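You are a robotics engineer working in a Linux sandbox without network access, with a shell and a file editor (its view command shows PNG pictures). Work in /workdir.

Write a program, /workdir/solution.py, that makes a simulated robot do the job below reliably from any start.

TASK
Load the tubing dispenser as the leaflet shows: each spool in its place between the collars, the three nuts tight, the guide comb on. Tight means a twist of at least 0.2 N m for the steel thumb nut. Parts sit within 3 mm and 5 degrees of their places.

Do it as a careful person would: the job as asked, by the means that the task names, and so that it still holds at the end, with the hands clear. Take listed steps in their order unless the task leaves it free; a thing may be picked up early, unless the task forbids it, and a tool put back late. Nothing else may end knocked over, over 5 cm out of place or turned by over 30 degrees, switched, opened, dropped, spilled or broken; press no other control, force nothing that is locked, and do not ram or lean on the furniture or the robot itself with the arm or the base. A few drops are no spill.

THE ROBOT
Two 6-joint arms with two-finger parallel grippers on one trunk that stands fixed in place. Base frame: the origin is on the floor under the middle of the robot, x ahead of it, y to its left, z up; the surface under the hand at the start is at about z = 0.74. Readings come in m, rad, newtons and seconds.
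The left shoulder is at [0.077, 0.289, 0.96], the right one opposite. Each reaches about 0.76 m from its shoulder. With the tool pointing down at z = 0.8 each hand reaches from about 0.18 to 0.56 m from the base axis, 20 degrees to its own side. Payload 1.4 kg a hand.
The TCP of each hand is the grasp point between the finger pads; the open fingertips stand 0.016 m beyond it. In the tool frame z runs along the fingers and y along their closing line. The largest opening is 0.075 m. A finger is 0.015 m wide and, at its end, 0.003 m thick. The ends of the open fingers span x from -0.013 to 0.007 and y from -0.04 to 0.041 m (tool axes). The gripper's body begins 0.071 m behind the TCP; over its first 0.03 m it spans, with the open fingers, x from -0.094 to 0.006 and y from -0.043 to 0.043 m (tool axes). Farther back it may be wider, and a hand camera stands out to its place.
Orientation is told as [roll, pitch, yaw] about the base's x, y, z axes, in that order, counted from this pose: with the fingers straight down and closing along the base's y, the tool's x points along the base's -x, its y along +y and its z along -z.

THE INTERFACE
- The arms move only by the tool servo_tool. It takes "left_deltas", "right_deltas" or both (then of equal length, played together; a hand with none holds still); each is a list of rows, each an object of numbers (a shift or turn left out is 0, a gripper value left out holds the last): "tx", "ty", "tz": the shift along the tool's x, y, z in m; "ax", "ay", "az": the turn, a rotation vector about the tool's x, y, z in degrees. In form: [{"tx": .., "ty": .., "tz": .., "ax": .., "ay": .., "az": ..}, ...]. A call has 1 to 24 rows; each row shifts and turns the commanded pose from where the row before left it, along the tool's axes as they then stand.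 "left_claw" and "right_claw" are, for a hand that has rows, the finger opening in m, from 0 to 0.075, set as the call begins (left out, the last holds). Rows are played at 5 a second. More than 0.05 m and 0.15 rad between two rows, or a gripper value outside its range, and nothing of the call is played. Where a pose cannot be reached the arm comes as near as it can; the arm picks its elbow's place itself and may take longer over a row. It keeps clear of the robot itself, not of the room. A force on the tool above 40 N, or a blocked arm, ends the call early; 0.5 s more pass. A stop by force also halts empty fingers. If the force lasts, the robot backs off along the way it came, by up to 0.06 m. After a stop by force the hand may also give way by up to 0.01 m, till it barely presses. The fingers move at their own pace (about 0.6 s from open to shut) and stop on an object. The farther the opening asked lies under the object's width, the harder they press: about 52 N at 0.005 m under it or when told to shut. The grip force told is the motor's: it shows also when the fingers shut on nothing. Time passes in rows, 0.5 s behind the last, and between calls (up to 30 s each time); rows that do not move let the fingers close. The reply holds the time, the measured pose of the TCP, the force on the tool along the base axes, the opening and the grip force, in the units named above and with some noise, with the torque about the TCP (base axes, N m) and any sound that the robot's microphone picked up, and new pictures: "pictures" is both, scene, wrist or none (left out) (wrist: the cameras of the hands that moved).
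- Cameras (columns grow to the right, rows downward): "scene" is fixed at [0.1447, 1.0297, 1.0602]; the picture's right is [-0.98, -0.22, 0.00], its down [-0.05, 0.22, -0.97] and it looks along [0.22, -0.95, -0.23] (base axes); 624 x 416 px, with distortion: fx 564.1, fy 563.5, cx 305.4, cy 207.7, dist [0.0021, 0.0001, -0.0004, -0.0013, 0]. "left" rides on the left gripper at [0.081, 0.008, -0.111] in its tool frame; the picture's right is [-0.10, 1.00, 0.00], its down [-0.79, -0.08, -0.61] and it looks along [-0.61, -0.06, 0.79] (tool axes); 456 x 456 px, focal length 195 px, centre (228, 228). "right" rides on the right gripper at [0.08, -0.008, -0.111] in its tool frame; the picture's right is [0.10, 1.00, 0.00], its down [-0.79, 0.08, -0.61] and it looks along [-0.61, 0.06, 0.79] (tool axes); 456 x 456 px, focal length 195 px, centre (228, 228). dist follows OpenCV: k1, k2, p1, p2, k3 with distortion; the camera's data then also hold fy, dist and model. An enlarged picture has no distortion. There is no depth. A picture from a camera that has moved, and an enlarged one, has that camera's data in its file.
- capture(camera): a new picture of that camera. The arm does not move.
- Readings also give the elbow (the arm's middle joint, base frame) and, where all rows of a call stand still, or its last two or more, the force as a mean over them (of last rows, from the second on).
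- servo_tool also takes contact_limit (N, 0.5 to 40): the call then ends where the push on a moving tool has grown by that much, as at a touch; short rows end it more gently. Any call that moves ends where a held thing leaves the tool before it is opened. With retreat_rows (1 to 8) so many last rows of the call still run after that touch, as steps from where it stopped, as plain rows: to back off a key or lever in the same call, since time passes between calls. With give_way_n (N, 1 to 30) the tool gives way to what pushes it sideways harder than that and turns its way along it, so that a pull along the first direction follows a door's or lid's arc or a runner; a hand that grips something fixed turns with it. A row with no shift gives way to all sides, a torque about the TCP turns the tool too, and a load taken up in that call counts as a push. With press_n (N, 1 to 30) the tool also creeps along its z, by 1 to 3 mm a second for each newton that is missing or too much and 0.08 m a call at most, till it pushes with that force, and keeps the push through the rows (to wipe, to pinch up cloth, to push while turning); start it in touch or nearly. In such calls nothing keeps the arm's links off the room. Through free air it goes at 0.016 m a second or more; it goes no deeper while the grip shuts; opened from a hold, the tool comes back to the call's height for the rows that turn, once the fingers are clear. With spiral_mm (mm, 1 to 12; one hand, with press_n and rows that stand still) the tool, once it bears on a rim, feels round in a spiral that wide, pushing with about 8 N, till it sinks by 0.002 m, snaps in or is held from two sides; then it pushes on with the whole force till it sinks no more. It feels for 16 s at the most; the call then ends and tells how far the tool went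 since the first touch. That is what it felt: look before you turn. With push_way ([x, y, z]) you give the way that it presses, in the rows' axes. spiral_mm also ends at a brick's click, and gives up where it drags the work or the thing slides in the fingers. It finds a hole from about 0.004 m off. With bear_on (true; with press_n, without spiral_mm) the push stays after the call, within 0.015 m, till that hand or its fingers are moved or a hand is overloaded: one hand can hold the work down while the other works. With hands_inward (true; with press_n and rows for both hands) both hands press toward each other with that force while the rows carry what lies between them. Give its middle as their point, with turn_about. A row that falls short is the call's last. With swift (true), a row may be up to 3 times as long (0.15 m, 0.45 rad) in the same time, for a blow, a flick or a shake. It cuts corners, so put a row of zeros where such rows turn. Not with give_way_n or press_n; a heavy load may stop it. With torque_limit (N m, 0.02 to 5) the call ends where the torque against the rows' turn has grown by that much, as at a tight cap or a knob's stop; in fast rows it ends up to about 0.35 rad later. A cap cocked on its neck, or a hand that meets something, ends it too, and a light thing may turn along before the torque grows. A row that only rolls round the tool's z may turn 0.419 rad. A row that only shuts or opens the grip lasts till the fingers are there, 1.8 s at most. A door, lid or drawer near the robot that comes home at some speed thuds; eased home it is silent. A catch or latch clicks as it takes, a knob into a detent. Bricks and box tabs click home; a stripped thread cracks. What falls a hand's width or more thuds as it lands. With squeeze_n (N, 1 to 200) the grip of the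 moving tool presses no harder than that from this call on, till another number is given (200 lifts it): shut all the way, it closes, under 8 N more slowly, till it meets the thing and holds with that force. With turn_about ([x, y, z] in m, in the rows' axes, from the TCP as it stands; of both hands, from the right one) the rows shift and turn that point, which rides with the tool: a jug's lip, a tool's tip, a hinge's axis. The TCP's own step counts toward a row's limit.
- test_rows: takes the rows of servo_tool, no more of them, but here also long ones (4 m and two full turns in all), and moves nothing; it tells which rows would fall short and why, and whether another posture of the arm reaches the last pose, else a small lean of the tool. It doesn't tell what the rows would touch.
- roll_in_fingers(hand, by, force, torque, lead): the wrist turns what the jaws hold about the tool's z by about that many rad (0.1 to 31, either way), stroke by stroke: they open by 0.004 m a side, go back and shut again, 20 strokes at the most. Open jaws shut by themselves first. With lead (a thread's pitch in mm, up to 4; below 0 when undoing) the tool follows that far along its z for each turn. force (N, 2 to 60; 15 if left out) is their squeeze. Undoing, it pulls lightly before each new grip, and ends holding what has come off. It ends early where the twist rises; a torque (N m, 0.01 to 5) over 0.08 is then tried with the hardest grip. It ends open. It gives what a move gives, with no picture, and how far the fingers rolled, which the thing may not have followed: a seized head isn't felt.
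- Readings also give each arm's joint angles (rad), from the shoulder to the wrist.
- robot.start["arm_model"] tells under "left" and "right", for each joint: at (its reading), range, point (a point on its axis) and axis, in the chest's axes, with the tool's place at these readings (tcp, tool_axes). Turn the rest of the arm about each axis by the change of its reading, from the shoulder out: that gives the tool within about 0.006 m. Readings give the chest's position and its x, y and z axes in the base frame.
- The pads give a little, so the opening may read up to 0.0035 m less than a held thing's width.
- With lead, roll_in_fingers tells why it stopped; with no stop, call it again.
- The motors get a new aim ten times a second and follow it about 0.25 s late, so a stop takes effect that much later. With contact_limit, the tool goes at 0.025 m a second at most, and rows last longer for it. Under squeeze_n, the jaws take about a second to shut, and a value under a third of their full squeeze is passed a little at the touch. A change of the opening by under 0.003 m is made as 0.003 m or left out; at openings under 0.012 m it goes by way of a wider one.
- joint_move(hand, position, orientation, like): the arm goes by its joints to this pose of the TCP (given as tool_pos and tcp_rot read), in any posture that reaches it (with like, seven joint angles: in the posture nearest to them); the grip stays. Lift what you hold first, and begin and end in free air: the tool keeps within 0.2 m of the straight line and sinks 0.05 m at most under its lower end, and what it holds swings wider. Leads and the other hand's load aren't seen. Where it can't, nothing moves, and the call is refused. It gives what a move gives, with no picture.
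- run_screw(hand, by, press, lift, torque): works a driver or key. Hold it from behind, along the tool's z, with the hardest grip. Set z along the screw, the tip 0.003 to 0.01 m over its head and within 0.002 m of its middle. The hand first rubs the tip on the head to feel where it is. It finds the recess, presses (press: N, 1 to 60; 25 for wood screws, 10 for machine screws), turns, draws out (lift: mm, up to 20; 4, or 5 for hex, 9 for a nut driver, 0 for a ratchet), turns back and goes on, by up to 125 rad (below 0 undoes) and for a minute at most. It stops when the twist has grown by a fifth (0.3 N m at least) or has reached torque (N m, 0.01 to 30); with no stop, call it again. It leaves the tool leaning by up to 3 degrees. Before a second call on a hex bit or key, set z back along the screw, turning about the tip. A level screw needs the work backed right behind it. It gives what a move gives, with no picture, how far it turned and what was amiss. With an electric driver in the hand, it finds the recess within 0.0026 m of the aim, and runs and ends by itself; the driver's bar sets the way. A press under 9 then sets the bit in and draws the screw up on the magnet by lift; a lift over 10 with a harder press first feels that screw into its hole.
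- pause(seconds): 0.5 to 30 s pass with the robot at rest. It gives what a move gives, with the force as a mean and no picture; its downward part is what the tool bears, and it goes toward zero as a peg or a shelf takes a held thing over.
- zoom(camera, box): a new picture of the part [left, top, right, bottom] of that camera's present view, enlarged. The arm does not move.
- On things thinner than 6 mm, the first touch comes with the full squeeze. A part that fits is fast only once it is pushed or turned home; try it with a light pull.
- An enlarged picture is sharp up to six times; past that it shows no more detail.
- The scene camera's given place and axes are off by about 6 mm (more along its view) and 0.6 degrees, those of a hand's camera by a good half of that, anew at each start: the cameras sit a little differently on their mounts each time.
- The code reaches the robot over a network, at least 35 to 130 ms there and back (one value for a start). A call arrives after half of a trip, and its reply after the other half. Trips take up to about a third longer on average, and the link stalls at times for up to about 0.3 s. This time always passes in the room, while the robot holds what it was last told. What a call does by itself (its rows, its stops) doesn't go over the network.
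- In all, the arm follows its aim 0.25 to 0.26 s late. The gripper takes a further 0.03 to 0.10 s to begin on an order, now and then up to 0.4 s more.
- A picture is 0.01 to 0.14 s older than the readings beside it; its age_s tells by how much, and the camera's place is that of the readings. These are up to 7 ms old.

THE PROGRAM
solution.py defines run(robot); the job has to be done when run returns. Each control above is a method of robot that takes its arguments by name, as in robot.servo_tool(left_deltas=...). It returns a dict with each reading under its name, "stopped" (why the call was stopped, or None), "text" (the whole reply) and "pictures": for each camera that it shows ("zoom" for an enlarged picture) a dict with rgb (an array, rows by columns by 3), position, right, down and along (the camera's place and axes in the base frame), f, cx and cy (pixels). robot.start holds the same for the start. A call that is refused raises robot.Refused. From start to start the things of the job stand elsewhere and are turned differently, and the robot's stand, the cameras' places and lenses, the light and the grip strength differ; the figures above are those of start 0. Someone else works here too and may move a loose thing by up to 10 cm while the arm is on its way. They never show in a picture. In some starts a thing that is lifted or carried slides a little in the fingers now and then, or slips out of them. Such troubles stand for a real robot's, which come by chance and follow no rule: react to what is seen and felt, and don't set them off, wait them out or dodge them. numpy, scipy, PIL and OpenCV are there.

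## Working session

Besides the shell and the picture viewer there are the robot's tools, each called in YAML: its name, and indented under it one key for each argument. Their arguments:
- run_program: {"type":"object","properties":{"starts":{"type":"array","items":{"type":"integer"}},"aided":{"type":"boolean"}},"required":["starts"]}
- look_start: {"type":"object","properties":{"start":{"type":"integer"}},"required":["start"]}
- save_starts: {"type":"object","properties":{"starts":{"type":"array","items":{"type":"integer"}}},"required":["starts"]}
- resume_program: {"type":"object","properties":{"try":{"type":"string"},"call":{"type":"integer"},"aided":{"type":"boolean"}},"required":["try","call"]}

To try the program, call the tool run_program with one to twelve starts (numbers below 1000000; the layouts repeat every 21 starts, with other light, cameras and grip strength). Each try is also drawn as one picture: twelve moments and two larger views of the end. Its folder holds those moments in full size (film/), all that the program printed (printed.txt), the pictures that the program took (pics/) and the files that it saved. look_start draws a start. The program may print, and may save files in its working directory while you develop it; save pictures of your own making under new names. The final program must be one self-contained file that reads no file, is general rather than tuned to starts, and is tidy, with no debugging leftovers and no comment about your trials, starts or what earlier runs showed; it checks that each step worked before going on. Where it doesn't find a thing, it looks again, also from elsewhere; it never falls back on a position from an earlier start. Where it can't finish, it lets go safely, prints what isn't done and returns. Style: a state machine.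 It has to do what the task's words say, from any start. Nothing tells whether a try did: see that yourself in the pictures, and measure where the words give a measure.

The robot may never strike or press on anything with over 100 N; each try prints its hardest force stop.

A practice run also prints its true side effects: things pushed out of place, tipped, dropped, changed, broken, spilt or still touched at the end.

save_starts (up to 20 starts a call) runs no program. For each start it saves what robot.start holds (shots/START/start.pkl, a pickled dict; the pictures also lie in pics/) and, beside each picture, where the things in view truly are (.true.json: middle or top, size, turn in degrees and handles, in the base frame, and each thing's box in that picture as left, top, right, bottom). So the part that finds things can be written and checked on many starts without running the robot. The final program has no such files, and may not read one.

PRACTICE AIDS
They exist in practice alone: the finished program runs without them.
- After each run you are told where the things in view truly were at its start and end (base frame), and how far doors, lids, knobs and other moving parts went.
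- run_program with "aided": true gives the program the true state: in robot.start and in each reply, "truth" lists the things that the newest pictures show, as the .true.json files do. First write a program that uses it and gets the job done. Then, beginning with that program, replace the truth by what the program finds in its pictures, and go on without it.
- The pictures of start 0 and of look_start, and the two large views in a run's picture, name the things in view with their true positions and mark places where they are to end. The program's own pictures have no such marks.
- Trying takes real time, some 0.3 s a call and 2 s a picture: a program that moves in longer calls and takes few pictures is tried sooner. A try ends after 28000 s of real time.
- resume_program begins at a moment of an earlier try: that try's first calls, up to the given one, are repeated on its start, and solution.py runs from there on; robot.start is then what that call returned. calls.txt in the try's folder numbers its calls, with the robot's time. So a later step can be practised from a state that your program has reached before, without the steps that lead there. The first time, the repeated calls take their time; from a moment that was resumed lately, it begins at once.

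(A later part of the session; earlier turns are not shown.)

```bash
cd /workdir && sed -n 1432,1705p solution.py
```

```text
# ---------------------------------------------------------------- choosing arm and grasp

HOVER, LEAST_SPARE, LEAST_ROOM = 0.03, 4 * MM, 1.8 * MM
FAIR_MERIT, RELAY_COST = 0.35, 0.5
SWEEP_STEP, WIDEST_SWEEP = 10 * DEG, 120 * DEG
RIGHTING_TILTS, NEAREST_RIGHTING, EASY_REACH = np.arange(-30, 51, 10) * DEG, 0.27, 0.42
FINGER_CORNER = np.array([5.9, 0, 15.9]) * MM


class Grasp:
    """A hand's pose in the frame of a part, the part's width between the pads, and a rating."""

    def __init__(self, hand, width, merit=0.0):
        self.hand, self.width, self.merit = hand, width, merit
        self.opening = min(width + 0.02, 0.075) if width else 0.0


def pinch(width, floor, tilt, yaw=0.0, along=0.0):
    """The grasp whose lowest corner is floor mm over the part's underside; the angles are in degrees."""
    axes, sin = hand_axes(yaw * DEG, tilt * DEG), np.sin(tilt * DEG)
    point = np.array([0, along, floor + 4 * np.cos(tilt * DEG) + max(5 * sin, -9 * sin)]) * MM
    return Grasp(frame(point - axes @ GRIP_POINT, axes), width * MM, -0.006 * abs(tilt - 25) - 0.004 * abs(along))


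GRASPS = {"bar": [pinch(26, 3.5, tilt, 90, along) for tilt in range(0, 60, 8) for along in (0, -30, 30, -58, -85)],
          "comb": ([pinch(32, 16, tilt) for tilt in range(-30, 60, 5)]
                   + [pinch(16, 3.5, tilt, 90) for tilt in range(0, 40, 8)]),
          "nut": [pinch(25, 5, tilt) for tilt in range(0, 62, 5)]}
GRASPS |= {kind: [pinch(SHAPES[kind].width / MM, floor, tilt) for tilt in range(-15, 62, 5)]
           for kind, floor in (("brass collar", 4), ("spacer", 6), ("white collar", 4), ("spool", 8))}


def spun(pose, angle):
    return pose @ standing(0, 0, 0, angle)


def towed(pose, hole, shift):
    """The pose of the bar after the hole at this distance from its middle has been drawn by a small shift."""
    front, back = transform(pose, [(0, hole, 0), (0, -0.8 * hole, 0)])
    return shifted(turned(pose, UP * np.cross(front - back, shift)[2] / (1.8 * hole) ** 2, front), shift)


class Station:
    """A way for an arm to hold a part at a place: how the part is turned there, how far short of the place
    the hand must stop, and how far it can turn a nut in one stroke."""

    def __init__(self, merit, arm, grasp, place, pose, short=0.0, sweep=0.0):
        self.merit, self.arm, self.grasp, self.short, self.sweep = merit, arm, grasp, short, sweep
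        self.place, self.pose, self.turn = place, pose, inverse(place) @ pose


class Plan:
    """An arm takes a part from one station to another. Its aim is to seat the part, to set it aside or to tow it."""

    def __init__(self, part, source, goal, aim="seat"):
        self.part, self.source, self.goal, self.aim = part, source, goal, aim
        self.arm, self.grasp, self.released = source.arm, source.grasp, False
        self.merit = min(source.merit, goal.merit) + 0.2 * max(source.merit, goal.merit)


def best(options):
    return max(filter(None, options), key=lambda option: option.merit, default=None)


def ranked(options):
    return sorted(options, key=lambda option: -option.merit)


class Planner:
    def __init__(self, bench):
        self.bench, self.failed, self.least_room = bench, [], LEAST_ROOM

    def entry(self, pose):
        """How far above this pose a part meets the tips of the rods or pins; 0 away from them."""
        x, y, z = transform(inverse(self.bench.base.world()), pose[:3, 3]) / MM
        if abs(x) < 10 and min(abs(y - rod) for rod in RODS) < 10:
            return (ROD_TOP - z) * MM
        return (PIN_TOP - z) * MM if abs(x - PIN_X) < 5 and abs(y) < 5 else 0.0

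    def rise(self, pose):
        """How far a part must be lifted from this pose to be free."""
        return max(self.entry(pose) + 0.014, 0.02) if self.entry(pose) else HOVER

    def shortfall(self, arm, part, pose, grasp):
        """How far above this pose the hand must stop to stay clear; None if the part can't be let go there."""
        hand, lowest = pose @ grasp.hand, None
        for height in np.linspace(self.rise(pose), 0, int(self.rise(pose) / 0.01) + 2):
            if self.bench.clearance(arm, lifted(hand, height), grasp.opening, ignored=[part]) < self.least_room:
                break
            lowest = height
        return lowest if lowest is not None and lowest <= max(self.entry(pose) - 0.04, 0) else None

    def ease(self, arm, pose, grasp, spare=LEAST_SPARE):
        """A rating of the arm's posture over and at this pose of a part, or None if that is out of reach."""
        hands = pose @ grasp.hand, lifted(pose @ grasp.hand, self.rise(pose))
        (q, low), (_, high) = map(arm.solve, hands)
        if min(low, high) < spare or (arm.side * pose[1, 3] < -0.1 and self.bench.elbow_room(arm, hands[1]) < 0.025):
            return None
        failures = sum(plan.arm is arm and gap(plan.grasp.hand, grasp.hand)[1] < 12 * DEG for plan in self.failed)
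        return (min(low, high, 0.03) / 0.03 - 0.2 * abs(q[5]) - 0.2 * abs(q[4] - np.pi / 2)
                + grasp.merit - 0.25 * failures - 0.15 * (not arm.sees(hands[0], pose[None, :3, 3])))

    def station(self, arm, part, pose, grasp):
        """The best way to hold a part that stands like this with this grasp, or None."""
        if part.kind == "nut" and self.entry(pose):
            return self.sweep(arm, part, pose, grasp)
        facing = arm.bearing(pose[:3, 3]) - yaw_of(pose)
        alike = [spun(pose, turn) for turn in (facing + np.arange(-50, 51, 10) * DEG if part.shape.round else (0, np.pi))]
        if part.kind == "bar" and self.entry(pose):
            alike = [each @ frame(axes=rot((0, roll * DEG, 0))) for each in alike for roll in range(-12, 13, 3)]
        rated = [(merit - 8 * lean_of(each), each) for each in alike
                 for merit in [self.ease(arm, each, grasp)] if merit is not None]
        for merit, each in sorted(rated, key=lambda pair: -pair[0]):
            short = self.shortfall(arm, part, each, grasp)
            if short is not None:
                short = self.entry(pose) - 0.01 if lean_of(each) > 7 * DEG else short
                squeeze = max(0.012 - self.bench.platform.distance(transform(each @ grasp.hand, BODY_SKIN)), 0)
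                return Station(merit - 4 * short - 30 * squeeze, arm, grasp, pose, each, short)
        return None

    def sweep(self, arm, part, place, grasp):
        """The station from which the hand can turn a nut farthest clockwise in one stroke, or None.
        The wider the stroke, the more reach it must leave to spare."""
        pose = spun(place, arm.bearing(place[:3, 3]) - yaw_of(place))

        def works(angle):
            there, spare = spun(pose, angle), max(abs(angle) / SWEEP_STEP * 3 * MM, LEAST_SPARE)
            return (self.ease(arm, there, grasp, spare) is not None
                    and self.bench.clearance(arm, there @ grasp.hand, grasp.opening, ignored=[part]) > self.least_room)

        ends = [0.0, 0.0]
        for end, step in enumerate((SWEEP_STEP, -SWEEP_STEP)):
            while abs(ends[end]) < WIDEST_SWEEP / 2 - DEG and works(ends[end] + step):
                ends[end] += step
        sweep = ends[0] - ends[1]
        if sweep < 25 * DEG or not works(0):
            return None
        merit = sweep / WIDEST_SWEEP + 0.3 * min(self.ease(arm, spun(pose, angle), grasp) for angle in (0, *ends))
        return Station(merit, arm, grasp, place, spun(pose, ends[0]), sweep=sweep)

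    def stations(self, part, pose, like=None):
        """All ways to hold a part at this pose, or those with the arm and grasp of one of the stations like."""
        holds = ([(arm, grasp) for arm in self.bench.arms for grasp in GRASPS[part.kind]] if like is None
                 else [(station.arm, station.grasp) for station in like])
        return [station for arm, grasp in holds for station in [self.station(arm, part, pose, grasp)] if station]

    def has_way(self, plan):
        """Whether the part can be carried from the one station to the other."""
        start, goal = (lifted(end.pose @ plan.grasp.hand, self.rise(end.pose)) for end in (plan.source, plan.goal))
        return self.bench.way(plan.arm, start, goal, plan.grasp.width, plan.part, plan.grasp.hand) is not None

    def direct(self, parts, goals):
        """The best plan that takes one of the parts to one of the stations goals in one grasp, or None."""
        plans = [Plan(part, source, goal) for part in parts for goal in goals
                 for source in self.stations(part, part.world(), [goal])]
        return next(filter(self.has_way, ranked(plans)[:12]), None)

    def spots(self, part):
        """Poses on the bare table at which a part can be set down, those near the robot's middle first."""
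        outline = np.vstack([part.shape.skin, circle(part.shape.width / 2 + 0.016, 0)[:, :3]])
        places = [(x, y) for x in np.arange(0.24, 0.6, 0.02) for y in np.arange(-0.3, 0.41, 0.02)]
        poses = [standing(x, y, TABLE, yaw) for x, y in sorted(places, key=lambda at: np.hypot(at[0] - 0.34, at[1] / 2))
                 for yaw in ([0] if part.shape.round else np.arange(-90, 90, 10) * DEG)]
        return [pose for pose in poses for points in [transform(pose, outline)] if self.bench.is_bare(points)
                and points[:, 0].min() > PLATFORM_FRONT * MM + 0.012 and self.bench.room(points, [part]) > 0.008]

    def relay(self, part, goals):
        """A plan that sets a part down where another grasp can take it on to one of the stations goals, or None."""
        sources = self.stations(part, part.world())
        onwards, spots = {}, self.spots(part) if sources else []
        for spot in spots[::len(spots) // 150 + 1]:
            onward = best(Plan(part, source, goal) for goal in goals for source in self.stations(part, spot, [goal]))
            plan = onward and best(Plan(part, source, goal, "aside")
                                   for source in sources for goal in self.stations(part, spot, [source]))
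            if plan:
                plan.merit = min(plan.merit, onward.merit) + 0.2 * max(plan.merit, onward.merit) - RELAY_COST
                onwards[plan] = onward
            if len(onwards) > 16:
                break
        return next((plan for plan in ranked(onwards) if self.has_way(plan) and self.has_way(onwards[plan])), None)

    def as_it_lies(self, arm, part, pose, grasp):
        """The station that holds a part at just this pose with this grasp, or None."""
        merit = self.ease(arm, pose, grasp)
        if merit is None or self.shortfall(arm, part, pose, grasp) != 0:
            return None
        link_room = self.bench.room(skeleton(pose @ grasp.hand, arm.side), [part, self.bench.platform], 0.1) - LINK_RADIUS
        return Station(merit, arm, grasp, pose, pose) if link_room > 0.018 else None

    def holds_on_fallen(self, part):
        """The stations that take a round part by its body, with the pads about along its axis, or the comb by its
        teeth, however they lie. Where a tray's rim may run between the fingers, they stay over it if they can."""
        pose, body, width = part.world(), part.shape.solids[0], GRASPS[part.kind][0].width
        axis = pose[:3, 2]
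        if part.shape.round:
            middle, depth = transform(pose, UP * (body.low + body.high) / 2), (2 + 4 * length(axis[:2])) * MM
            yaws = np.arctan2(axis[1], axis[0]) + np.arange(0, 360, 15) * DEG
        else:
            middle, depth, yaws = transform(pose, UP * 24 * MM), 5 * MM, yaw_of(pose) + np.array([0, np.pi])
        for arm, yaw, tilt in itertools.product(self.bench.arms, yaws, RIGHTING_TILTS):
            axes, lowest = hand_axes(yaw, tilt), middle[2] - depth
            hand, askew = frame(middle - axes @ GRIP_POINT, axes), abs(axes[:, 1] @ axis)
            tips = middle + np.outer((-1, 1), axes[:, 1]) * (width / 2 + 0.012)
            astride = part.shape.round and lowest < TRAY_RIM and self.bench.at_rim(tips)
            if astride and middle[2] > TRAY_RIM + 2 * MM:
                lowest, astride = TRAY_RIM + MM, False
            hand = lifted(hand, max(lowest - transform(hand, finger_skin(width))[:, 2].min(), 0))
            if askew < 0.3:
                yield self.as_it_lies(arm, part, pose, Grasp(inverse(pose) @ hand, width, -4 * askew - 4 * astride))

    def righting(self, part):
        """A plan that sets a fallen part down so that it comes to stand or, where one grasp can't turn it that far,
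        so that it lies still within easy reach, the comb with its teeth away from the robot. None if there is none."""
        turns, spots = [], [spot for spot in self.spots(part) if spot[0, 3] > NEAREST_RIGHTING]
        yaws = [0] if part.shape.round else np.array([0, -90, 90]) * DEG
        for source, yaw, tilt in itertools.product(filter(None, self.holds_on_fallen(part)), yaws, RIGHTING_TILTS):
            axes = hand_axes(yaw, tilt) @ source.grasp.hand[:3, :3].T
            lean = np.arccos(min(abs(axes[2, 2]), 1)) if part.shape.reversible else lean_of(axes)
            for lie, most in ((0, 36 * DEG if part.shape.reversible else 23 * DEG), (np.pi / 2, 12 * DEG), (np.pi, 23 * DEG)):
                if abs(lean - lie) < most and (lie < np.pi or part.shape.round):
                    merit = source.merit - 2 * lie - 3 * abs(lean - lie) - 0.3 * abs(tilt - 15 * DEG)
                    turns.append((merit + axes[0, 2] * (not part.shape.round), source, axes, lie))
        for _, source, axes, lie in sorted(turns, key=lambda turn: -turn[0])[:80]:
            arm, grasp = source.arm, source.grasp
            places = [spot[:3, 3] for spot in spots if (not lie or arm.reach(spot[:3, 3]) < EASY_REACH)
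                      and (part.shape.round
                           or abs(wrap(yaw_of(spot) - yaw_of(axes) - arm.bearing(spot[:3, 3]), np.pi)) < 5 * DEG)]
            for place in sorted(places, key=lambda place: length(place[:2] - (0.38, 0.15 * arm.side)))[:75:3]:
                pose = part.shape.resting(place, rot(UP * arm.bearing(place)) @ axes)
                lowest = transform(pose @ grasp.hand, finger_skin(grasp.width))[:, 2].min()
                pose = lifted(pose, max(TABLE + 3 * MM - lowest, 0))
                goal = self.as_it_lies(arm, part, pose, grasp)
                if goal and self.has_way(plan := Plan(part, source, goal, "right")):
                    goal.place = part.shape.resting(place, rot(UP * np.arctan2(pose[1, 2], pose[0, 2])) @ rot((0, lie, 0)))
                    return plan
        return None

    def hook(self, bar, hole, shift):
        """The best station for a shut hand to set its corner in this hole of the bar and draw it by shift, or None."""
        pose, hooks = bar.world(), []
        for arm, turn, tilt in itertools.product(self.bench.arms, range(-45, 46, 15), range(25, 50, 6)):
            axes = hand_axes(arm.bearing(transform(pose, (0, hole, 0))) + turn * DEG - yaw_of(pose), tilt * DEG)
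            grasp = Grasp(frame((0, hole, BAR.height + 2 * MM) - axes @ FINGER_CORNER, axes), 0.0)
            merit = self.ease(arm, pose, grasp)
            if merit is not None:
                hooks.append(Station(merit, arm, grasp, pose, pose))
        for hook in ranked(hooks):
            hands = [shifted(pose @ hook.grasp.hand, part * shift + height * UP)
                     for part in np.linspace(0, 1, 5) for height in (-4 * MM, HOVER)]
            if all(hook.arm.solve(hand)[1] > LEAST_SPARE
                   and self.bench.clearance(hook.arm, hand, 0.0, ignored=[bar]) > 4 * MM for hand in hands):
                return hook
        return None

    def tow(self, bar):
        """A plan that draws the bar along the table to where a hand can take it, or None."""
        tows = []
        for hole, heading in itertools.product((RODS[0] * MM, RODS[-1] * MM), np.arange(105, 256, 15) * DEG):
            pose, step = bar.world(), 0.015 * arm_plane(heading)[0]
            for steps in range(1, 10):
                pose = towed(pose, hole, step)
                skin = transform(pose, BAR.skin)
                if not self.bench.is_bare(skin) or self.bench.room(skin, [bar]) < 8 * MM:
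                    break
                onward = best(self.stations(bar, pose))
                tows.append(((onward.merit if onward else -2 - 5 * pose[0, 3]) - 0.03 * steps, hole, steps * step, pose))
        for merit, hole, shift, pose in sorted(tows, key=lambda each: -each[0]):
            hook = self.hook(bar, hole, shift) if length(shift) > 0.02 else None
            if hook:
                return Plan(bar, hook, Station(merit, hook.arm, hook.grasp, pose, pose), "tow")
        return None


# ---------------------------------------------------------------- the state machine
```

```bash
cd /workdir && sed -n 1705,2202p solution.py
```

```text
# ---------------------------------------------------------------- the state machine

IN_HAND = np.array([0.7 * MM, 0.3 * MM, 0.7 * MM, 0.5 * DEG, 1.5 * DEG, 0.7 * DEG])
SLID = np.array([1 * MM, 0.1 * MM, 1 * MM, 0.2 * DEG, 2 * DEG, 0.2 * DEG])
SEATED = np.array([0.4 * MM, 0.4 * MM, 0.7 * MM, 0.3 * DEG, 0.3 * DEG, 0.3 * DEG])
NUDGED = np.array([1 * MM, 1 * MM, 0, 0, 0, 0.4 * DEG])
RINGS = {kind for kind, _, _ in LAYERS}
TOPPLING = RINGS | {"nut", "comb"}
HOLES = {"bar": (RODS[0], RODS[-1]), "comb": PIN_YS}
SEEKING = np.array([(0, 0, 0), (0, 0, 0), (0, 1, 0), (0, -1, 0), (1, 0, 0), (-1, 0, 0)]) * 1.3 * MM
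PITCH, ENOUGH_TWIST, AIMED_TWIST = 1.25 * MM, 0.32, 0.4
MOST_TROUBLES = 12


class Job:
    """Each state is a method that gives the next state."""

    def __init__(self, robot):
        self.robot, self.bench = robot, Bench(robot)
        self.planner = Planner(self.bench)
        self.placed, self.tight, self.plan = [], [], None
        self.troubles, self.tries, self.twist = 0, 0, 0.0
        self.state = self.survey

    def run(self):
        while self.state is not None:
            self.state = self.step()

    def step(self):
        try:
            return self.state()
        except (Trouble, self.robot.Refused, np.linalg.LinAlgError) as trouble:
            print(f"Trouble in {self.state.__name__}, with {len(self.placed)} parts on: {trouble}.")
            self.troubles += 1
            return self.recover if self.troubles <= MOST_TROUBLES else self.give_up

    def seat(self, part=None):
        """The place of a part: that of the next step, unless the part is on already."""
        return self.bench.base.world() @ frame(STEPS[self.placed.index(part) if part in self.placed else len(self.placed)][2])

    def candidates(self):
        """The parts at hand for the leaflet's next step; for want of the right spool, those of unknown colour."""
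        kind, colour, _ = STEPS[len(self.placed)]
        loose = [part for part in self.bench.known() if part.kind == kind and part not in self.placed]
        return [part for part in loose if part.colour == colour] or [part for part in loose if part.colour is None]

    def names(self):
        """What the parts are called that are still to go on."""
        return [" ".join(filter(None, (colour, kind))) for kind, colour, _ in STEPS[len(self.placed):]]

    def slack_nuts(self):
        return [part for part in self.placed if part.kind == "nut" and part not in self.tight]

    def survey(self):
        """Both arms look over the table, and learn their errors by it."""
        for arm, number in itertools.product(self.bench.arms, FIRST_ROUND):
            if self.bench.go_to(arm, self.bench.lookout(arm, number)):
                self.bench.discover(arm.look())
        return self.search

    def search(self):
        """Looks for what is missing: round the place where the last part was, then from the lookouts.
        What is not found as a standing thing is next sought as a fallen one, and the other way round."""
        bench, outlooks, guesses = self.bench, [], {part: [part.world()] for part in self.bench.missing()}
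        if self.plan is not None and bench.missing():
            place = np.array([*self.plan.part.place()[:2], TABLE])
            outlooks = [(self.plan.arm, hand) for hand in bench.outlooks(self.plan.arm, place)]
        outlooks += [(arm, bench.lookout(arm, number)) for numbers in (SECOND_ROUND, FIRST_ROUND)
                     for arm in bench.arms for number in numbers]
        for arm, hand in outlooks:
            if bench.missing() and bench.go_to(arm, hand):
                view = arm.look()
                bench.discover(view)
                for part in bench.missing():
                    if part.fallen:
                        bench.seek_fallen(view, part, guesses.setdefault(part, []))
        for part in bench.missing():
            part.fallen = part.kind in TOPPLING and not part.fallen
            bench.misleading.clear()
        if not bench.base.known:
            raise Trouble("the base is not to be found")
        return self.carry if self.plan and self.plan.arm.load() else self.choose

    def recover(self):
        """Frees the hand after a trouble, and decides how to go on."""
        if self.plan is None:
            self.forget(self.candidates())
            return self.search
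        arm, part = self.plan.arm, self.plan.part
        self.planner.failed.append(self.plan)
        offset = part.place() - self.seat(part)[:3, 3]
        over_seat = arm.load() and length(offset[:2]) < 0.012
        if arm.load() and self.holds():
            clear = lifted(arm.hand(), 0.015)
            if over_seat and offset[2] < self.gate() + 0.01:
                through = offset[2] < self.gate() and part.kind != "nut" and self.bench.base.known
                if through or not self.comes_free():
                    return self.release
            arm.move(clear)
            near_source = gap(part.world(), self.plan.source.pose)[0] < 0.07
            return self.put_back if near_source or self.troubles > 1 else self.search
        if over_seat and self.bench.base.known:
            return self.release
        if part.known and part not in self.placed:
            part.fallen = part.kind in TOPPLING and (part.fallen or part.holder is not None)
            part.settle(part.world())
            self.forget([part])
        arm.grip(self.plan.grasp.opening, squeeze_n=200)
        if self.bench.clearance(arm, arm.hand(), arm.opening) < 0.012 or arm.hand()[2, 3] < TABLE + 0.04:
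            arm.move(lifted(arm.hand(), 0.03))
        return self.search

    def forget(self, parts):
        """Has these parts sought anew. After more than one trouble, other places than the first one's come first."""
        if self.troubles > 1 and parts:
            self.bench.misleading.append((parts[0].kind, parts[0].world()))
        for part in parts:
            part.known = False

    def holds(self):
        """Whether the fingers stand at the part's width."""
        return -5 * MM < self.plan.arm.opening - self.plan.grasp.width < 2 * MM

    def choose(self):
        if len(self.placed) == len(STEPS):
            return self.finish
        if len(self.placed) == len(STEPS) - 1 and self.slack_nuts():
            return self.reach_nut
        lost = self.plan and self.plan.released and self.plan.part not in (*self.placed, *self.bench.known())
        if lost and (self.troubles < 3 or not self.candidates()):
            self.assume_seated()
            return self.check
        if not self.candidates():
            for part in self.bench.parts:
                part.colour = None
            raise Trouble(f"no {self.names()[0]} is to be found")
        if any(part.fallen for part in self.candidates()):
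            return self.choose_righting
        goals = self.planner.stations(self.candidates()[0], self.seat())
        if not goals and self.planner.least_room > 0:
            self.planner.least_room -= 1.5 * MM
            return self.choose
        self.plan = self.planner.direct(self.candidates(), goals)
        if goals and (self.plan is None or self.plan.merit < FAIR_MERIT):
            part = self.plan.part if self.plan else self.candidates()[0]
            self.bench.map_table(part)
            self.plan = best([self.plan, self.planner.relay(part, goals)])
            if self.plan is None and part.kind == "bar":
                self.plan = self.planner.tow(part)
        if self.plan is None:
            raise Trouble(f"the {self.names()[0]} or its place is out of reach")
        return self.approach

    def choose_righting(self):
        """A fallen part is first set upright, and away from a tray's rim, which the fingers would grip with it."""
        part = next(part for part in self.candidates() if part.fallen)
        upright = lean_of(part.world()) < UPRIGHT
        moved = self.plan is not None and self.plan.part is part and self.plan.aim == "right"
        self.plan = None
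        if not upright or (part.shape.round and not moved):
            self.bench.map_table(part)
            if not upright or self.bench.at_rim(part.place() + circle(part.shape.reach + 0.012, 0)[:, :3]):
                self.plan = self.planner.righting(part)
        if self.plan is None and upright:
            part.fallen = False
            return self.choose
        if self.plan is None:
            raise Trouble(f"the fallen {part.kind} is out of reach")
        self.troubles += 1
        return self.approach if self.troubles <= MOST_TROUBLES else self.give_up

    def approach(self):
        """Brings the fingers to the part, with a look from high and one from low above it.
        Where the robot's platform hides it from there, it is measured from an outlook."""
        bench, arm, part, grasp = self.bench, self.plan.arm, self.plan.part, self.plan.grasp
        part.pose = spun(part.pose, yaw_of(self.plan.source.pose) - yaw_of(part.world()))
        high, in_sight = min(part.shape.height + 0.012, 0.045), arm.sees(part.world() @ grasp.hand, part.skin())
        arm.grip(grasp.opening)
        if not any(bench.go_to(arm, hand) for hand in
                   ([lifted(part.world() @ grasp.hand, high)] if in_sight else bench.outlooks(arm, part.place()))):
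            raise Trouble(f"there is no clear way to the {part.kind}")
        part.doubt(RESTING * (1, 1, 0, 0, 0, 0.5 * (not part.shape.round)))
        part.colour = None
        least = GOOD_SCORE if self.plan.aim == "right" else CLEAR_SCORE
        if not bench.confirm(arm, part, around=0.06, least=least):
            raise Trouble(f"the {part.kind} is not where it was")
        if part not in self.candidates():
            return self.choose
        if not in_sight:
            bench.travel(arm, lifted(part.world() @ grasp.hand, high))
            bench.observe(arm.look())
        arm.move(lifted(part.world() @ grasp.hand, 0.014), shift=0.012)
        if in_sight and not bench.confirm(arm, part, around=0.015, least=least):
            raise Trouble(f"the {part.kind} is not under the fingers")
        if part.colour != STEPS[len(self.placed)][1]:
            raise Trouble("the spool's colour is not to be made out")
        arm.land(part.world() @ grasp.hand, [GRIP_POINT], 2.2 * MM if grasp.width else 1.2 * MM)
        return self.tow if self.plan.aim == "tow" else self.pick

    def tow(self):
        """Draws the bar nearer by the corner of the shut fingers, which sits in a hole of it."""
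        arm, bar, plan = self.plan.arm, self.plan.part, self.plan
        corner = transform(plan.grasp.hand, FINGER_CORNER)
        shift = transform(plan.goal.pose, corner) - transform(bar.world(), corner)
        pressed = lifted(arm.hand(), -0.014)
        arm.sink(0.014)
        arm.follow([shifted(pressed, part * shift) for part in paces(pressed, shifted(pressed, shift), 0.005)])
        bar.settle(plan.goal.pose, RESTING * (2, 2, 1, 1, 1, 3))
        arm.move(lifted(arm.hand(), HOVER), shift=0.012)
        if not self.bench.confirm(arm, bar, around=0.04):
            raise Trouble("the bar is not where it was drawn to")
        self.troubles += 1
        return self.choose if self.troubles <= MOST_TROUBLES else self.give_up

    def pick(self):
        arm, part, grasp = self.plan.arm, self.plan.part, self.plan.grasp
        arm.grip(0)
        if not self.holds():
            raise Trouble(f"the fingers did not get the {part.kind}")
        hand = arm.hand()
        aside = (hand[:3, 3] - transform(part.world(), grasp.hand[:3, 3])) @ hand[:3, 1]
        off_platform = np.array([1.5 * max(PLATFORM_FRONT * MM + 0.01 - part.skin()[:, 0].min(), 0), 0, 0])
        self.plan.source.pose = shifted(part.world(), off_platform)
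        part.settle(shifted(part.world(), aside * hand[:3, 1]), IN_HAND, arm)
        arm.move(shifted(hand, HOVER * UP + off_platform), shift=0.012)
        if self.plan.aim != "right" and arm.sees(arm.hand(), part.skin()):
            self.find_in_hand()
        if gap(self.held().hand, grasp.hand)[0] > 0.012:
            raise Trouble(f"the {part.kind} has slid too far in the fingers")
        return self.carry

    def find_in_hand(self, also=()):
        """Measures how the part sits in the fingers, in which it may have slid."""
        arm, part = self.plan.arm, self.plan.part
        part.doubt(SLID)
        if self.holds() and self.bench.confirm(arm, part, 0.014, also, SURE_SCORE):
            return
        part.doubt(3 * SLID)
        pads, closing = transform(arm.hand(), GRIP_POINT), arm.hand()[:3, 1]
        guesses = ([lifted(part.world(), -slide * MM) for slide in range(5, 30, 5)]
                   + [shifted(part.world(), slide * MM * np.cross(closing, UP)) for slide in (-5, 5)]
                   + [turned(part.world(), closing * angle * DEG, pads) for angle in (-36, -24, -12, 12, 24, 36)])
        if not (self.holds() and self.bench.confirm(arm, part, 0.035, also, guesses=guesses)):
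            raise Trouble(f"the {part.kind} is not in the hand as it was")

    def hand_for(self, pose):
        """The hand's pose that gives the part in it this pose."""
        return pose @ inverse(self.plan.part.world()) @ self.plan.arm.hand()

    def goal(self, height=0.0):
        """The pose that the part is to have at this height over its seat."""
        return lifted(self.seat(self.plan.part) @ self.plan.goal.turn, height)

    def holes(self, pose):
        return transform(pose, [(0, y * MM, 0) for y in HOLES.get(self.plan.part.kind, [0])])

    def height(self):
        """How far the highest hole of the part is over its seat."""
        return self.holes(self.plan.part.world())[:, 2].max() - self.goal()[2, 3]

    def set_aside(self):
        arm, spot = self.plan.arm, self.plan.goal.pose
        self.bench.travel(arm, self.hand_for(lifted(spot, HOVER)))
        self.bench.observe(arm.look())
        if self.plan.aim != "right":
            self.find_in_hand()
        return self.set_down(self.hand_for(spot), self.plan.goal.place)

    def put_back(self):
        """Takes the part back to where it came from, for a new grasp."""
        source, arm = self.plan.source, self.plan.arm
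        hand = source.pose @ source.grasp.hand
        lowest = transform(hand @ inverse(arm.hand()), self.plan.part.skin())[:, 2].min()
        hand = lifted(hand, max(source.pose[2, 3] - lowest, 0))
        self.bench.park(self.bench.other(arm))
        self.bench.travel(arm, lifted(hand, HOVER))
        return self.set_down(hand, source.pose)

    def set_down(self, hand, spot):
        arm, part = self.plan.arm, self.plan.part
        arm.move(lifted(hand, -2 * MM), shift=0.008)
        if self.plan.aim == "right" and arm.hand()[2, 3] > hand[2, 3] + 0.008:
            raise Trouble(f"the {part.kind} does not come down to the table")
        arm.grip(self.plan.grasp.opening)
        part.settle(standing(*part.place()[:2], spot[2, 3], yaw_of(part.world())))
        arm.move(lifted(arm.hand(), part.shape.height + 0.015), shift=0.015)
        if self.plan.aim == "right":
            part.settle(spot)
            part.known, part.fallen = False, True
            return self.search
        if not self.bench.confirm(arm, part, around=0.03):
            raise Trouble(f"the {part.kind} does not stand where it was set down")
        return self.choose

    def held(self):
        """The grasp as it has turned out."""
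        return Grasp(inverse(self.plan.part.world()) @ self.plan.arm.hand(), self.plan.grasp.width)

    def off_plan(self):
        """Whether the part has slid, or the base has moved, too far for the plan to hold."""
        return any(distance > 7 * MM or angle > 7 * DEG for distance, angle
                   in (gap(self.held().hand, self.plan.grasp.hand), gap(self.seat(), self.plan.goal.place)))

    def carry(self):
        plan = self.plan
        if plan.aim != "seat":
            return self.set_aside
        if self.off_plan():
            goal = self.planner.station(plan.arm, plan.part, self.seat(), self.held())
            if goal is None:
                raise Trouble(f"the {plan.part.kind} can't be seated as it is held")
            plan.goal, plan.grasp = goal, goal.grasp
        self.bench.park(self.bench.other(plan.arm))
        self.bench.travel(plan.arm, self.hand_for(self.goal(self.planner.rise(self.seat()))))
        self.find_base()
        self.tries = 0
        return self.insert

    def find_base(self):
        """Measures where the base stands, which any touch may have shifted."""
        base = self.bench.base
        base.doubt(NUDGED)
        base.known = self.bench.confirm(self.plan.arm, base, least=GOOD_SCORE)
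        if not base.known:
            raise Trouble("the base is not where it was")
        return True

    def again(self, state, most, complaint):
        """Gives this state for one more try, unless there have been too many."""
        self.tries += 1
        if self.tries > most:
            raise Trouble(complaint)
        return state

    def gate(self):
        """How far over its seat the part begins to be a close fit on the rods or pins."""
        return self.planner.entry(self.seat()) - (ROD_TOP - ROD_SHOULDER) * MM * (self.plan.part.kind in RINGS)

    def insert(self):
        """Lines the part's holes up just over the gate, and lowers it through.
        After a try in vain, it is measured and lined up once more from right over the gate, and pushed harder.
        The long parts hide what they go on, so they are also tried a little to each side."""
        arm, part, gate = self.plan.arm, self.plan.part, self.gate()
        aside = -0.4 * MM * arm_plane(arm.bearing(part.place()))[0]
        if part.kind in HOLES:
            aside += self.seat()[:3, :3] @ SEEKING[self.tries]
        if self.tries:
            arm.doubt()
        for _ in range(2 if self.tries else 1):
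            self.find_in_hand(self.holes(self.goal(gate - 0.02)))
            if self.off_plan():
                return self.carry
            arm.land(self.hand_for(shifted(self.goal(gate + 4 * MM), aside)),
                     transform(inverse(arm.hand()), self.holes(part.world())), 1.3 * MM if part.kind in RINGS else 0.8 * MM)
        if part.kind == "nut":
            return self.start_nut
        arm.sink(self.height() - gate + 0.011 + 0.003 * min(self.tries, 3))
        if self.height() > gate - 5 * MM:
            arm.move(self.hand_for(self.goal(gate + 0.016)), shift=0.01)
            return self.again(self.insert, len(SEEKING) - 1, f"the {part.kind} does not go on")
        arm.move(self.hand_for(self.goal(self.plan.goal.short)), shift=0.012)
        return self.release

    def swing(self, first, last, height, hold, **options):
        """Takes the hand round the rod from one clockwise angle to another; hold is its pose in the nut's frame."""
        angles = np.linspace(first, last, int(abs(last - first) / 0.13) + 2)[1:]
        self.plan.arm.follow([spun(self.goal(height), -angle) @ hold for angle in angles], **options)

    def comes_free(self):
        """Whether the part follows two light pulls, as a nut that has taken the thread does not."""
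        arm, before = self.plan.arm, self.height()
        for _ in range(2):
            arm.move(lifted(arm.hand(), 9 * MM), shift=0.005)
            if self.height() - before > 6 * MM:
                return True
        arm.move(lifted(arm.hand(), before - self.height()))
        return False

    def start_nut(self):
        """Gives the nut its first turn on the thread."""
        arm, part, gate = self.plan.arm, self.plan.part, self.gate()
        hold, sweep = inverse(part.world()) @ arm.hand(), self.plan.goal.sweep
        arm.sink(self.height() - gate + 5 * MM)
        self.swing(0, sweep, gate - 3 * MM, hold)
        height = self.height()
        if self.comes_free():
            self.swing(sweep, 0, gate + 0.016, hold)
            return self.again(self.insert, 7, "the nut does not take the thread")
        self.swing(sweep, sweep / 2, height, hold, wait=3, opening=self.plan.grasp.opening)
        return self.release

    def release(self):
        arm, rise = self.plan.arm, self.planner.rise(self.seat()) - self.height()
        arm.grip(self.plan.grasp.opening)
        self.plan.released = True
        self.assume_seated()
        arm.move(lifted(arm.hand(), max(rise, 0)), shift=0.02)
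        return self.check

    def assume_seated(self):
        part, seat = self.plan.part, self.seat()
        part.settle(lifted(seat, self.planner.entry(seat) * (part.kind == "nut")), SEATED, self.bench.base)

    def check(self):
        """Looks whether the part is in its place; if it doesn't seem so, also from elsewhere."""
        bench, arm, part = self.bench, self.plan.arm, self.plan.part
        if not (bench.confirm(arm, part, around=0.03)
                or any(bench.go_to(arm, hand) and self.find_base() and bench.confirm(arm, part, around=0.03)
                       for hand in bench.outlooks(arm, part.place()))):
            raise Trouble(f"the {part.kind} is not in its place")
        self.placed.append(part)
        return self.next_step

    def next_step(self):
        self.troubles, self.planner = 0, Planner(self.bench)
        return self.choose

    def reach_nut(self):
        """Brings the hand that can turn it best over the next slack nut."""
        nut = self.slack_nuts()[0]
        station = best(self.planner.stations(nut, self.seat(nut)))
        if station is None:
            raise Trouble("no hand can turn the nut")
        self.plan, self.tries, self.twist = Plan(nut, station, station), 0, 0.0
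        self.bench.park(self.bench.other(station.arm))
        station.arm.grip(station.grasp.opening)
        self.bench.travel(station.arm, spun(self.goal(HOVER), -station.sweep / 2) @ station.grasp.hand)
        return self.gauge_nut

    def gauge_nut(self):
        """Measures how high the nut stands. It is tight if it is down and has borne enough twist."""
        arm, nut = self.plan.arm, self.plan.part
        self.find_base()
        nut.doubt(np.array([0, 0, 1.5 * MM, 0, 0, 0]))
        if not self.bench.confirm(arm, nut, around=0.03):
            raise Trouble("the nut is not on its rod")
        if self.twist > ENOUGH_TWIST and self.height() < 2 * MM:
            self.tight.append(nut)
            return self.next_step
        return self.again(self.run_down, 8, "the nut does not get tight")

    def run_down(self):
        """Spins the nut toward the bar with a grip so light that it slips when the nut gets there."""
        arm, nut, grasp, sweep = self.plan.arm, self.plan.part, self.plan.grasp, self.plan.goal.sweep
        left = max(self.height() + 1.2 * MM, 0.5 * MM)
        strokes = int(np.ceil(min(left / PITCH, 3.6) * 2 * np.pi / sweep))
        self.swing(sweep / 2, 0, HOVER, grasp.hand)
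        arm.land(self.goal(self.height()) @ grasp.hand, [GRIP_POINT], 2.2 * MM)
        for stroke in range(strokes):
            if stroke:
                self.swing(sweep, 0, self.height(), grasp.hand, wait=3, opening=grasp.width + 0.012)
            self.swing(0, sweep, self.height(), grasp.hand, wait=6, opening=0, squeeze_n=20)
            if not self.holds():
                raise Trouble("the fingers did not get the nut")
            nut.pose = lifted(nut.pose, -np.clip(self.height(), 0, PITCH * sweep / (2 * np.pi)))
            left -= PITCH * sweep / (2 * np.pi)
        self.swing(sweep, sweep / 2 - 20 * DEG, self.height(), grasp.hand, wait=3, opening=grasp.opening, squeeze_n=200)
        return self.tighten if left <= 0 else self.leave_nut

    def tighten(self):
        """Turns the nut on in small steps with the full grip, till the wrist feels the twist."""
        arm, grasp = self.plan.arm, self.plan.grasp
        angles = self.plan.goal.sweep / 2 + np.arange(-12, 13, 3) * DEG
        self.swing(angles[0] - 8 * DEG, angles[0], 0, grasp.hand)
        twists, self.twist = [0.0], 0.0
        arm.grip(0)
        for first, last in zip(angles, angles[1:]):
            if self.twist < AIMED_TWIST and self.holds():
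                self.swing(first, last, 0, grasp.hand)
                twists.append(arm.twist())
                self.twist = np.mean(sorted(twists)[-2:])
        arm.grip(grasp.opening)
        return self.leave_nut

    def leave_nut(self):
        self.plan.arm.move(spun(self.goal(HOVER), -self.plan.goal.sweep / 2) @ self.plan.grasp.hand, shift=0.012)
        return self.gauge_nut

    def finish(self):
        for arm in self.bench.arms:
            self.bench.park(arm)
        print("The dispenser is loaded.")

    def give_up(self):
        """Sets down what is held, takes the hands away and tells what is not done."""
        with contextlib.suppress(Trouble, self.robot.Refused):
            if self.plan and self.plan.arm.load() and self.holds():
                self.put_back()
        for arm in self.bench.arms:
            with contextlib.suppress(Trouble, self.robot.Refused):
                arm.grip(min(arm.opening + 0.02, 0.075))
                self.bench.park(arm)
        print(f"Not done. Not in place: {', '.join(self.names()) or 'nothing'}.",
              f"Nuts not tight: {len(RODS) - len(self.tight)}.")


def run(robot):
    Job(robot).run()
```

```bash
cd /workdir && sed -n 1175,1431p solution.py
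```

```text
# ---------------------------------------------------------------- the bench: seeing things and keeping clear of them

ROD_SPOOLS = ("black", "red", "blue"), ("yellow", "green", "orange")
LAYERS = [("brass collar", 12, [None] * 3), ("spool", 24, ROD_SPOOLS[0]), ("spacer", 60, [None] * 3),
          ("spool", 78, ROD_SPOOLS[1]), ("white collar", 114, [None] * 3)]
STEPS = ([(kind, colour, np.array([0, y, z]) * MM) for kind, z, colours in LAYERS for colour, y in zip(colours, RODS)]
         + [("bar", None, np.array([0, 0, ROD_SHOULDER]) * MM)]
         + [("nut", None, np.array([0, y, ROD_SHOULDER + 12]) * MM) for y in RODS]
         + [("comb", None, np.array([PIN_X, 0, PLATE_TOP]) * MM)])
LOOKOUTS = [(0.36, 0.12, -20, 10), (0.47, 0.06, -30, 22), (0.56, 0.32, 0, 24), (0.4, 0.33, 3, 12),
            (0.27, 0.32, 0, 5), (0.26, 0.08, -40, 0), (0.6, 0.12, -20, 32), (0.64, 0.32, 0, 34)]
FIRST_ROUND, SECOND_ROUND, MAPPING_ROUND, PARKING = (0, 1, 2, 3, 4), (5, 6, 7), (5, 0, 7, 3), 4
TUMBLED, UPRIGHT = np.array([4 * MM, 4 * MM, 6 * MM, 6 * DEG, 6 * DEG, 6 * DEG]), 6 * DEG
LINK_RADIUS, ARMS_APART, FARTHEST_THING = 0.04, 0.11, 0.72


class Bench:
    """Both arms and all things."""

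    def __init__(self, robot):
        self.belief = Belief()
        self.arms = [Arm(robot, self.belief, name) for name in ("right", "left")]
        self.base = Thing(self.belief, "base", BASE)
        self.parts = [Thing(self.belief, kind, SHAPES[kind]) for kind, _, _ in STEPS]
        self.platform = Thing(self.belief, "platform", PLATFORM)
        self.bare, self.misleading = np.zeros(cells(TABLE_CELL).shape[:2], bool), []
        for arm in self.arms:
            View(arm, robot.start["pictures"][arm.name]).fit([arm.fingers], [], [arm.fingers])

    def known(self):
        return [thing for thing in (self.base, *self.parts)
                if thing.known and (thing.holder is not self.base or self.base.known)]

    def missing(self):
        return [thing for thing in (self.base, *self.parts) if not thing.known]

    def obstacles(self):
        return [self.platform, *self.known()]

    def observe(self, view, *sought):
        """Corrects the belief by a view; gives the score and the number of samples of each thing in it."""
        framed = [thing for thing in self.known() if view.frames(thing.skin())]
        return dict.fromkeys(sought, (0.0, 0)) | self.fit(view, framed, sought)

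    def fit(self, view, things, sought):
        """Fits things to a view, and reads the colour of the spools that show well."""
        scores = view.fit(things, self.obstacles(), sought)
        for thing, (score, count) in scores.items():
            if thing.kind == "spool" and score > GOOD_SCORE and count > 25:
                thing.colour = spool_colour(view, thing, self.obstacles()) or thing.colour
        return scores

    def rate(self, view, thing):
        """Corrects the belief by a view; gives how well it shows a thing, or that together with what it bears."""
        group = [thing] + [part for part in self.known() if part.holder is thing]
        found = self.observe(view, *group)
        scores, counts = np.array([found[each] for each in group]).T
        return max(scores[0] * (counts[0] > 15), scores @ counts / counts.sum() if counts.sum() > 30 else 0.0)

    def confirm(self, arm, thing, around=0.0, also=(), least=CLEAR_SCORE, guesses=()):
        """Whether an enlarged picture of a thing, and of further points, shows it where it should be or at one
        of the guesses. Unless the first fit is sure, the arm's pose is doubted too, and found anew by the base
        if that bears the thing."""
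        points = np.vstack([thing.skin(), *also])
        view = arm.look(np.vstack([points + around * offset for offset in (*np.eye(3)[:2], *-np.eye(3)[:2])]))
        before, poses = self.belief.snapshot(), [thing.world(), *guesses]
        fits = [(least, before), (self.rate(view, thing), self.belief.snapshot())]
        if guesses or fits[1][0] < SURE_SCORE:
            for pose in poses:
                self.belief.restore(before)
                thing.pose = thing.pose @ inverse(thing.world()) @ pose
                arm.doubt()
                if thing.holder is not self.base or self.rate(view, self.base) > GOOD_SCORE:
                    fits.append((self.rate(view, thing) - 0.03, self.belief.snapshot()))
        score, after = max(fits, key=lambda fit: fit[0])
        self.belief.restore(after)
        return score > least

    def discover(self, view):
        """Drops the loose parts that a view doesn't bear out, and takes up the missing things that it shows."""
        for thing, (score, count) in self.observe(view, *self.known()[:1]).items():
            if thing in self.parts and thing.holder is None and count > 60 and score < 0.2:
                thing.known = False
        found = [(merit + (kind == "base"), kind, pose) for kind in {thing.kind for thing in self.missing()}
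                 for merit, pose in (round_candidates if SHAPES[kind].round else long_candidates)(view, kind)]
        for merit, kind, pose in sorted(found, key=lambda each: -each[0]):
            shape = SHAPES[kind]
            if shape.round:
                on_plate = along_sight(view, pose, TABLE + PLATE_TOP * MM)
                pose = (on_plate if self.base.known and self.base.distance(on_plate[None, :3, 3]) < 2 * MM
                        else along_sight(view, pose, floor_under(view, pose, shape)))
            thing = next((thing for thing in self.missing() if thing.kind == kind and not thing.fallen), None)
            if thing and merit > 0.45 and self.may_be_at(kind, pose) and self.is_free(thing, pose):
                thing.settle(pose, RESTING * (3, 3, 1, 1, 1, 1))
                thing.colour = None
                score, count = self.fit(view, [thing], [thing])[thing]
                thing.known = (score > GOOD_SCORE and count > (25 if shape.round else 100)
                               and self.is_free(thing, thing.world())
                               and (kind != "bar" or bar_holes_show(view, thing.world())))

    def lies(self, view, thing, place, guesses):
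        """The lies of a thing near this place that an enlarged picture bears out, the likeliest first,
        each as its pose and the belief that goes with it."""
        close = view.arm.look(place + (2.4 if thing.shape.round else 1.3) * thing.shape.skin)
        before, fits = self.belief.snapshot(), []
        near = [pose for pose in guesses if length(pose[:2, 3] - place[:2]) < 1.5 * thing.shape.width]
        for pose in near[-4:] + likely_lies(close, thing, place, self.obstacles()):
            thing.settle(pose, TUMBLED)
            self.fit(close, [thing], [thing])
            score = all_round_score(close, thing, self.obstacles())
            if score > GOOD_SCORE and self.is_free(thing, thing.world()):
                fits.append((score, thing.world(), self.belief.snapshot()))
            self.belief.restore(before)
        return [fit[1:] for fit in sorted(fits, key=lambda fit: -fit[0])]

    def seek_fallen(self, view, thing, guesses):
        """Looks for a thing that may lie in any way. It is found when its likeliest lie agrees with one of
        the guesses, which are what earlier views have borne out."""
        others, earlier = [other for other in self.obstacles() if other is not self.base], list(guesses)
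        places = [np.array([*pose[:2, 3], TABLE]) for pose in earlier[-1:] if view.frames(transform(pose, thing.shape.skin))]
        places += [place for place in odd_places(view, thing, others)
                   if all(length(place - there) > 0.015 for there in places)]
        for place in [place for place in places if self.may_be_at(thing.kind, frame(place))][:3]:
            lies = self.lies(view, thing, place, earlier)
            if lies and any(thing.shape.lies_alike(lies[0][0], pose) for pose in earlier):
                self.belief.restore(lies[0][1])
                if lean_of(thing.world()) < UPRIGHT:
                    thing.settle(standing(*thing.place(), yaw_of(thing.world())), RESTING + (0, 0, 3 * MM, 0, 0, 0))
                thing.doubt(TUMBLED / 2 * (lean_of(thing.world()) > 0))
                return
            guesses += [pose for pose, _ in lies[1::-1]]

    def is_free(self, thing, pose):
        """Whether no other thing takes up the core of one at this pose."""
        core = transform(pose, 0.6 * thing.shape.skin + 0.2 * thing.shape.height * UP)
        return all(other.distance(core) > 0 for other in self.known() if other is not thing)

    def may_be_at(self, kind, pose):
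        """Whether this pose is within reach, and no such thing has been sought there in vain."""
        return (min(arm.reach(pose[:3, 3]) for arm in self.arms) < FARTHEST_THING
                and all(gap(pose, there)[0] > 0.02 for each, there in self.misleading if each == kind))

    def go_to(self, arm, hand):
        """Whether there was a way for the hand to this pose."""
        try:
            self.park(self.other(arm))
            self.travel(arm, hand)
        except NoWay:
            return False
        return True

    def map_table(self, part):
        """Finds out afresh where the table is bare, but for this part."""
        places = cells(TABLE_CELL)
        local = transform(inverse(part.world()), np.dstack([places, np.full(places.shape[:2], TABLE + 5 * MM)]))
        seen = np.min([solid.distance(local.reshape(-1, 3)) for solid in part.shape.solids], axis=0) < 0.016
        for arm, number in itertools.product(self.arms, MAPPING_ROUND):
            if self.go_to(arm, self.lookout(arm, number)):
                view = arm.look()
                self.discover(view)
                seen |= bare_table(view).ravel()
        self.bare = cv2.erode(seen.reshape(places.shape[:2]).astype(np.uint8), np.ones((5, 5))) > 0

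    def is_bare(self, points):
        index = np.round((points[:, :2] - AREA[0]) / TABLE_CELL).astype(int)
        return (index >= 0).all() and (index < self.bare.shape).all() and self.bare[tuple(index.T)].all()

    def at_rim(self, points):
        """Whether some of these points are on the bare table and some are not, as on both sides of a tray's rim."""
        return len({self.is_bare(point[None]) for point in points}) > 1

    def lookout(self, arm, number):
        x, y, yaw, tilt = LOOKOUTS[number]
        return arm.gaze(np.array([x, arm.side * y, TABLE]), 0.35, arm.side * yaw * DEG, tilt * DEG)

    def outlooks(self, arm, place):
        """Poses of a hand from which it sees this place from different sides."""
        poses = []
        for turn in (0, -0.5, 0.5):
            options = [arm.gaze(place, distance, arm.bearing(place) + turn, tilt * DEG)
                       for distance in (0.22, 0.28, 0.34) for tilt in (12, 24, 36, 48, 0, -12, -24)]
            poses += [hand for hand in options
                      if arm.solve(hand)[1] > 0.01 and abs(hand[1, 3]) < max(SHOULDER[1], abs(place[1]))
                      and arm.sees(hand, place[None] - (0.012, 0, 0)) and self.clearance(arm, hand, arm.opening) > 0.025][:1]
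        return poses

    def other(self, arm):
        return self.arms[arm is self.arms[0]]

    def park(self, arm):
        if gap(arm.hand(), self.lookout(arm, PARKING))[0] > 0.03:
            self.travel(arm, self.lookout(arm, PARKING))

    def room(self, points, ignored=(), most=0.03):
        """How far these points stay from everything; a base that is being sought counts where it last stood."""
        for thing in (self.platform, self.base, *(part for part in self.parts if part.known)):
            if thing not in ignored and thing.holder not in self.arms:
                near = points[np.linalg.norm(points[:, :2] - thing.place()[:2], axis=1) < thing.shape.reach + most]
                most = min(most, thing.distance(near)) if len(near) else most
        return most

    def clearance(self, arm, hand, opening, load=None, ignored=()):
        """How far the arm stays from everything, with the points load that it carries."""
        body = transform(hand, BODY_SKIN)
        points = np.vstack([body, transform(hand, finger_skin(opening))] + ([] if load is None else [load]))
        return min(body[:, 2].min() - TRAY_RIM, self.room(points, ignored), self.elbow_room(arm, hand),
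                   self.room(skeleton(hand, arm.side), [*ignored, self.platform], 0.03 + LINK_RADIUS) - LINK_RADIUS)

    def elbow_room(self, arm, hand):
        """How far the arm stays from the other one when that is parked."""
        own, other = (np.vstack([skeleton(pose, side), transform(pose, HAND_CORE)])
                      for pose, side in ((hand, arm.side), (self.lookout(self.other(arm), PARKING), -arm.side)))
        return np.linalg.norm(own[:, None] - other, axis=2).min() - ARMS_APART

    def way(self, arm, start, goal, opening, part=None, hold=None):
        """The stops of the shortest clear way of a hand, two at the most between its ends, or None.
        It may carry a part; hold is its pose in the frame of that. Straight over an end, or behind it along
        the fingers, the room there will do."""
        load = part and transform(inverse(hold), part.shape.skin)

        def room(hand):
            return self.clearance(arm, hand, opening, part and transform(hand, load), [part])

        def needed(hand, end, free):
            offset = hand[:3, 3] - end[:3, 3]
            aside = min(length(offset - np.clip(offset @ out, 0, 0.06) * out) for out in (UP, -end[:3, 2]))
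            return free - 2 * MM + 0.25 * aside

        @functools.cache
        def is_clear(first, last, margin):
            poses = arm.route(stops[first], stops[last])
            poses += [between(before, after, 0.5) for before, after in zip([stops[first], *poses], poses)]
            return all(hand[2, 3] > min(start[2, 3], goal[2, 3]) - 0.015
                       and room(hand) > min(margin, *(needed(hand, end, free) for end, free in ends)) for hand in poses)

        ends = [(start, room(start)), (goal, room(goal))]
        stops = [start, goal] + [stop for hand in (start, between(start, goal, 0.5), goal) for stop in arm.above(hand)]
        apart = [[np.dot(gap(first, last), (1, 0.1)) + 0.03 for last in stops] for first in stops]
        for margin in (0.018, 0.006):
            free = [number for number in range(2, len(stops)) if room(stops[number]) > margin]
            ways = [(0, *via, 1) for count in range(3) for via in itertools.permutations(free, count)]
            for way in sorted(ways, key=lambda way: sum(apart[first][last] for first, last in zip(way, way[1:]))):
                if all(is_clear(first, last, margin) for first, last in sorted(zip(way, way[1:]), key=min)):
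                    return [stops[number] for number in way]
        return None

    def travel(self, arm, goal):
        """Takes the hand and its load to goal."""
        start, part = arm.hand(), arm.load()
        stops = self.way(arm, start, goal, arm.opening, part, part and inverse(part.world()) @ start)
        if stops is None:
            raise NoWay(f"the {arm.name} arm has no clear way")
        arm.follow(arm.route(*stops))
        if gap(arm.hand(), goal)[0] > 0.025:
            raise Trouble(f"the {arm.name} arm has not come to the end of its way")
```

```bash
cd /workdir && ls runs/049_start135/film; grep -n "stopped\|held thing" runs/049_start135/calls.txt | head; sed -n 1,5p runs/049_start135/calls.txt | cut -c1-200; ls runs/049_start135/pics | tail -8
```

```text
00_0s.png
01_57s.png
02_98s.png
03_159s.png
04_234s.png
05_376s.png
06_525s.png
07_765s.png
08_897s.png
09_1111s.png
10_1303s.png
11_1555s.png
1 2.5 s servo_tool
2 4.4 s servo_tool
3 4.5 s capture
4 12.6 s servo_tool
5 12.6 s capture
943_left.json
943_left.png
945_left.json
945_left.png
947_left.json
947_left.png
949_left.json
949_left.png
```

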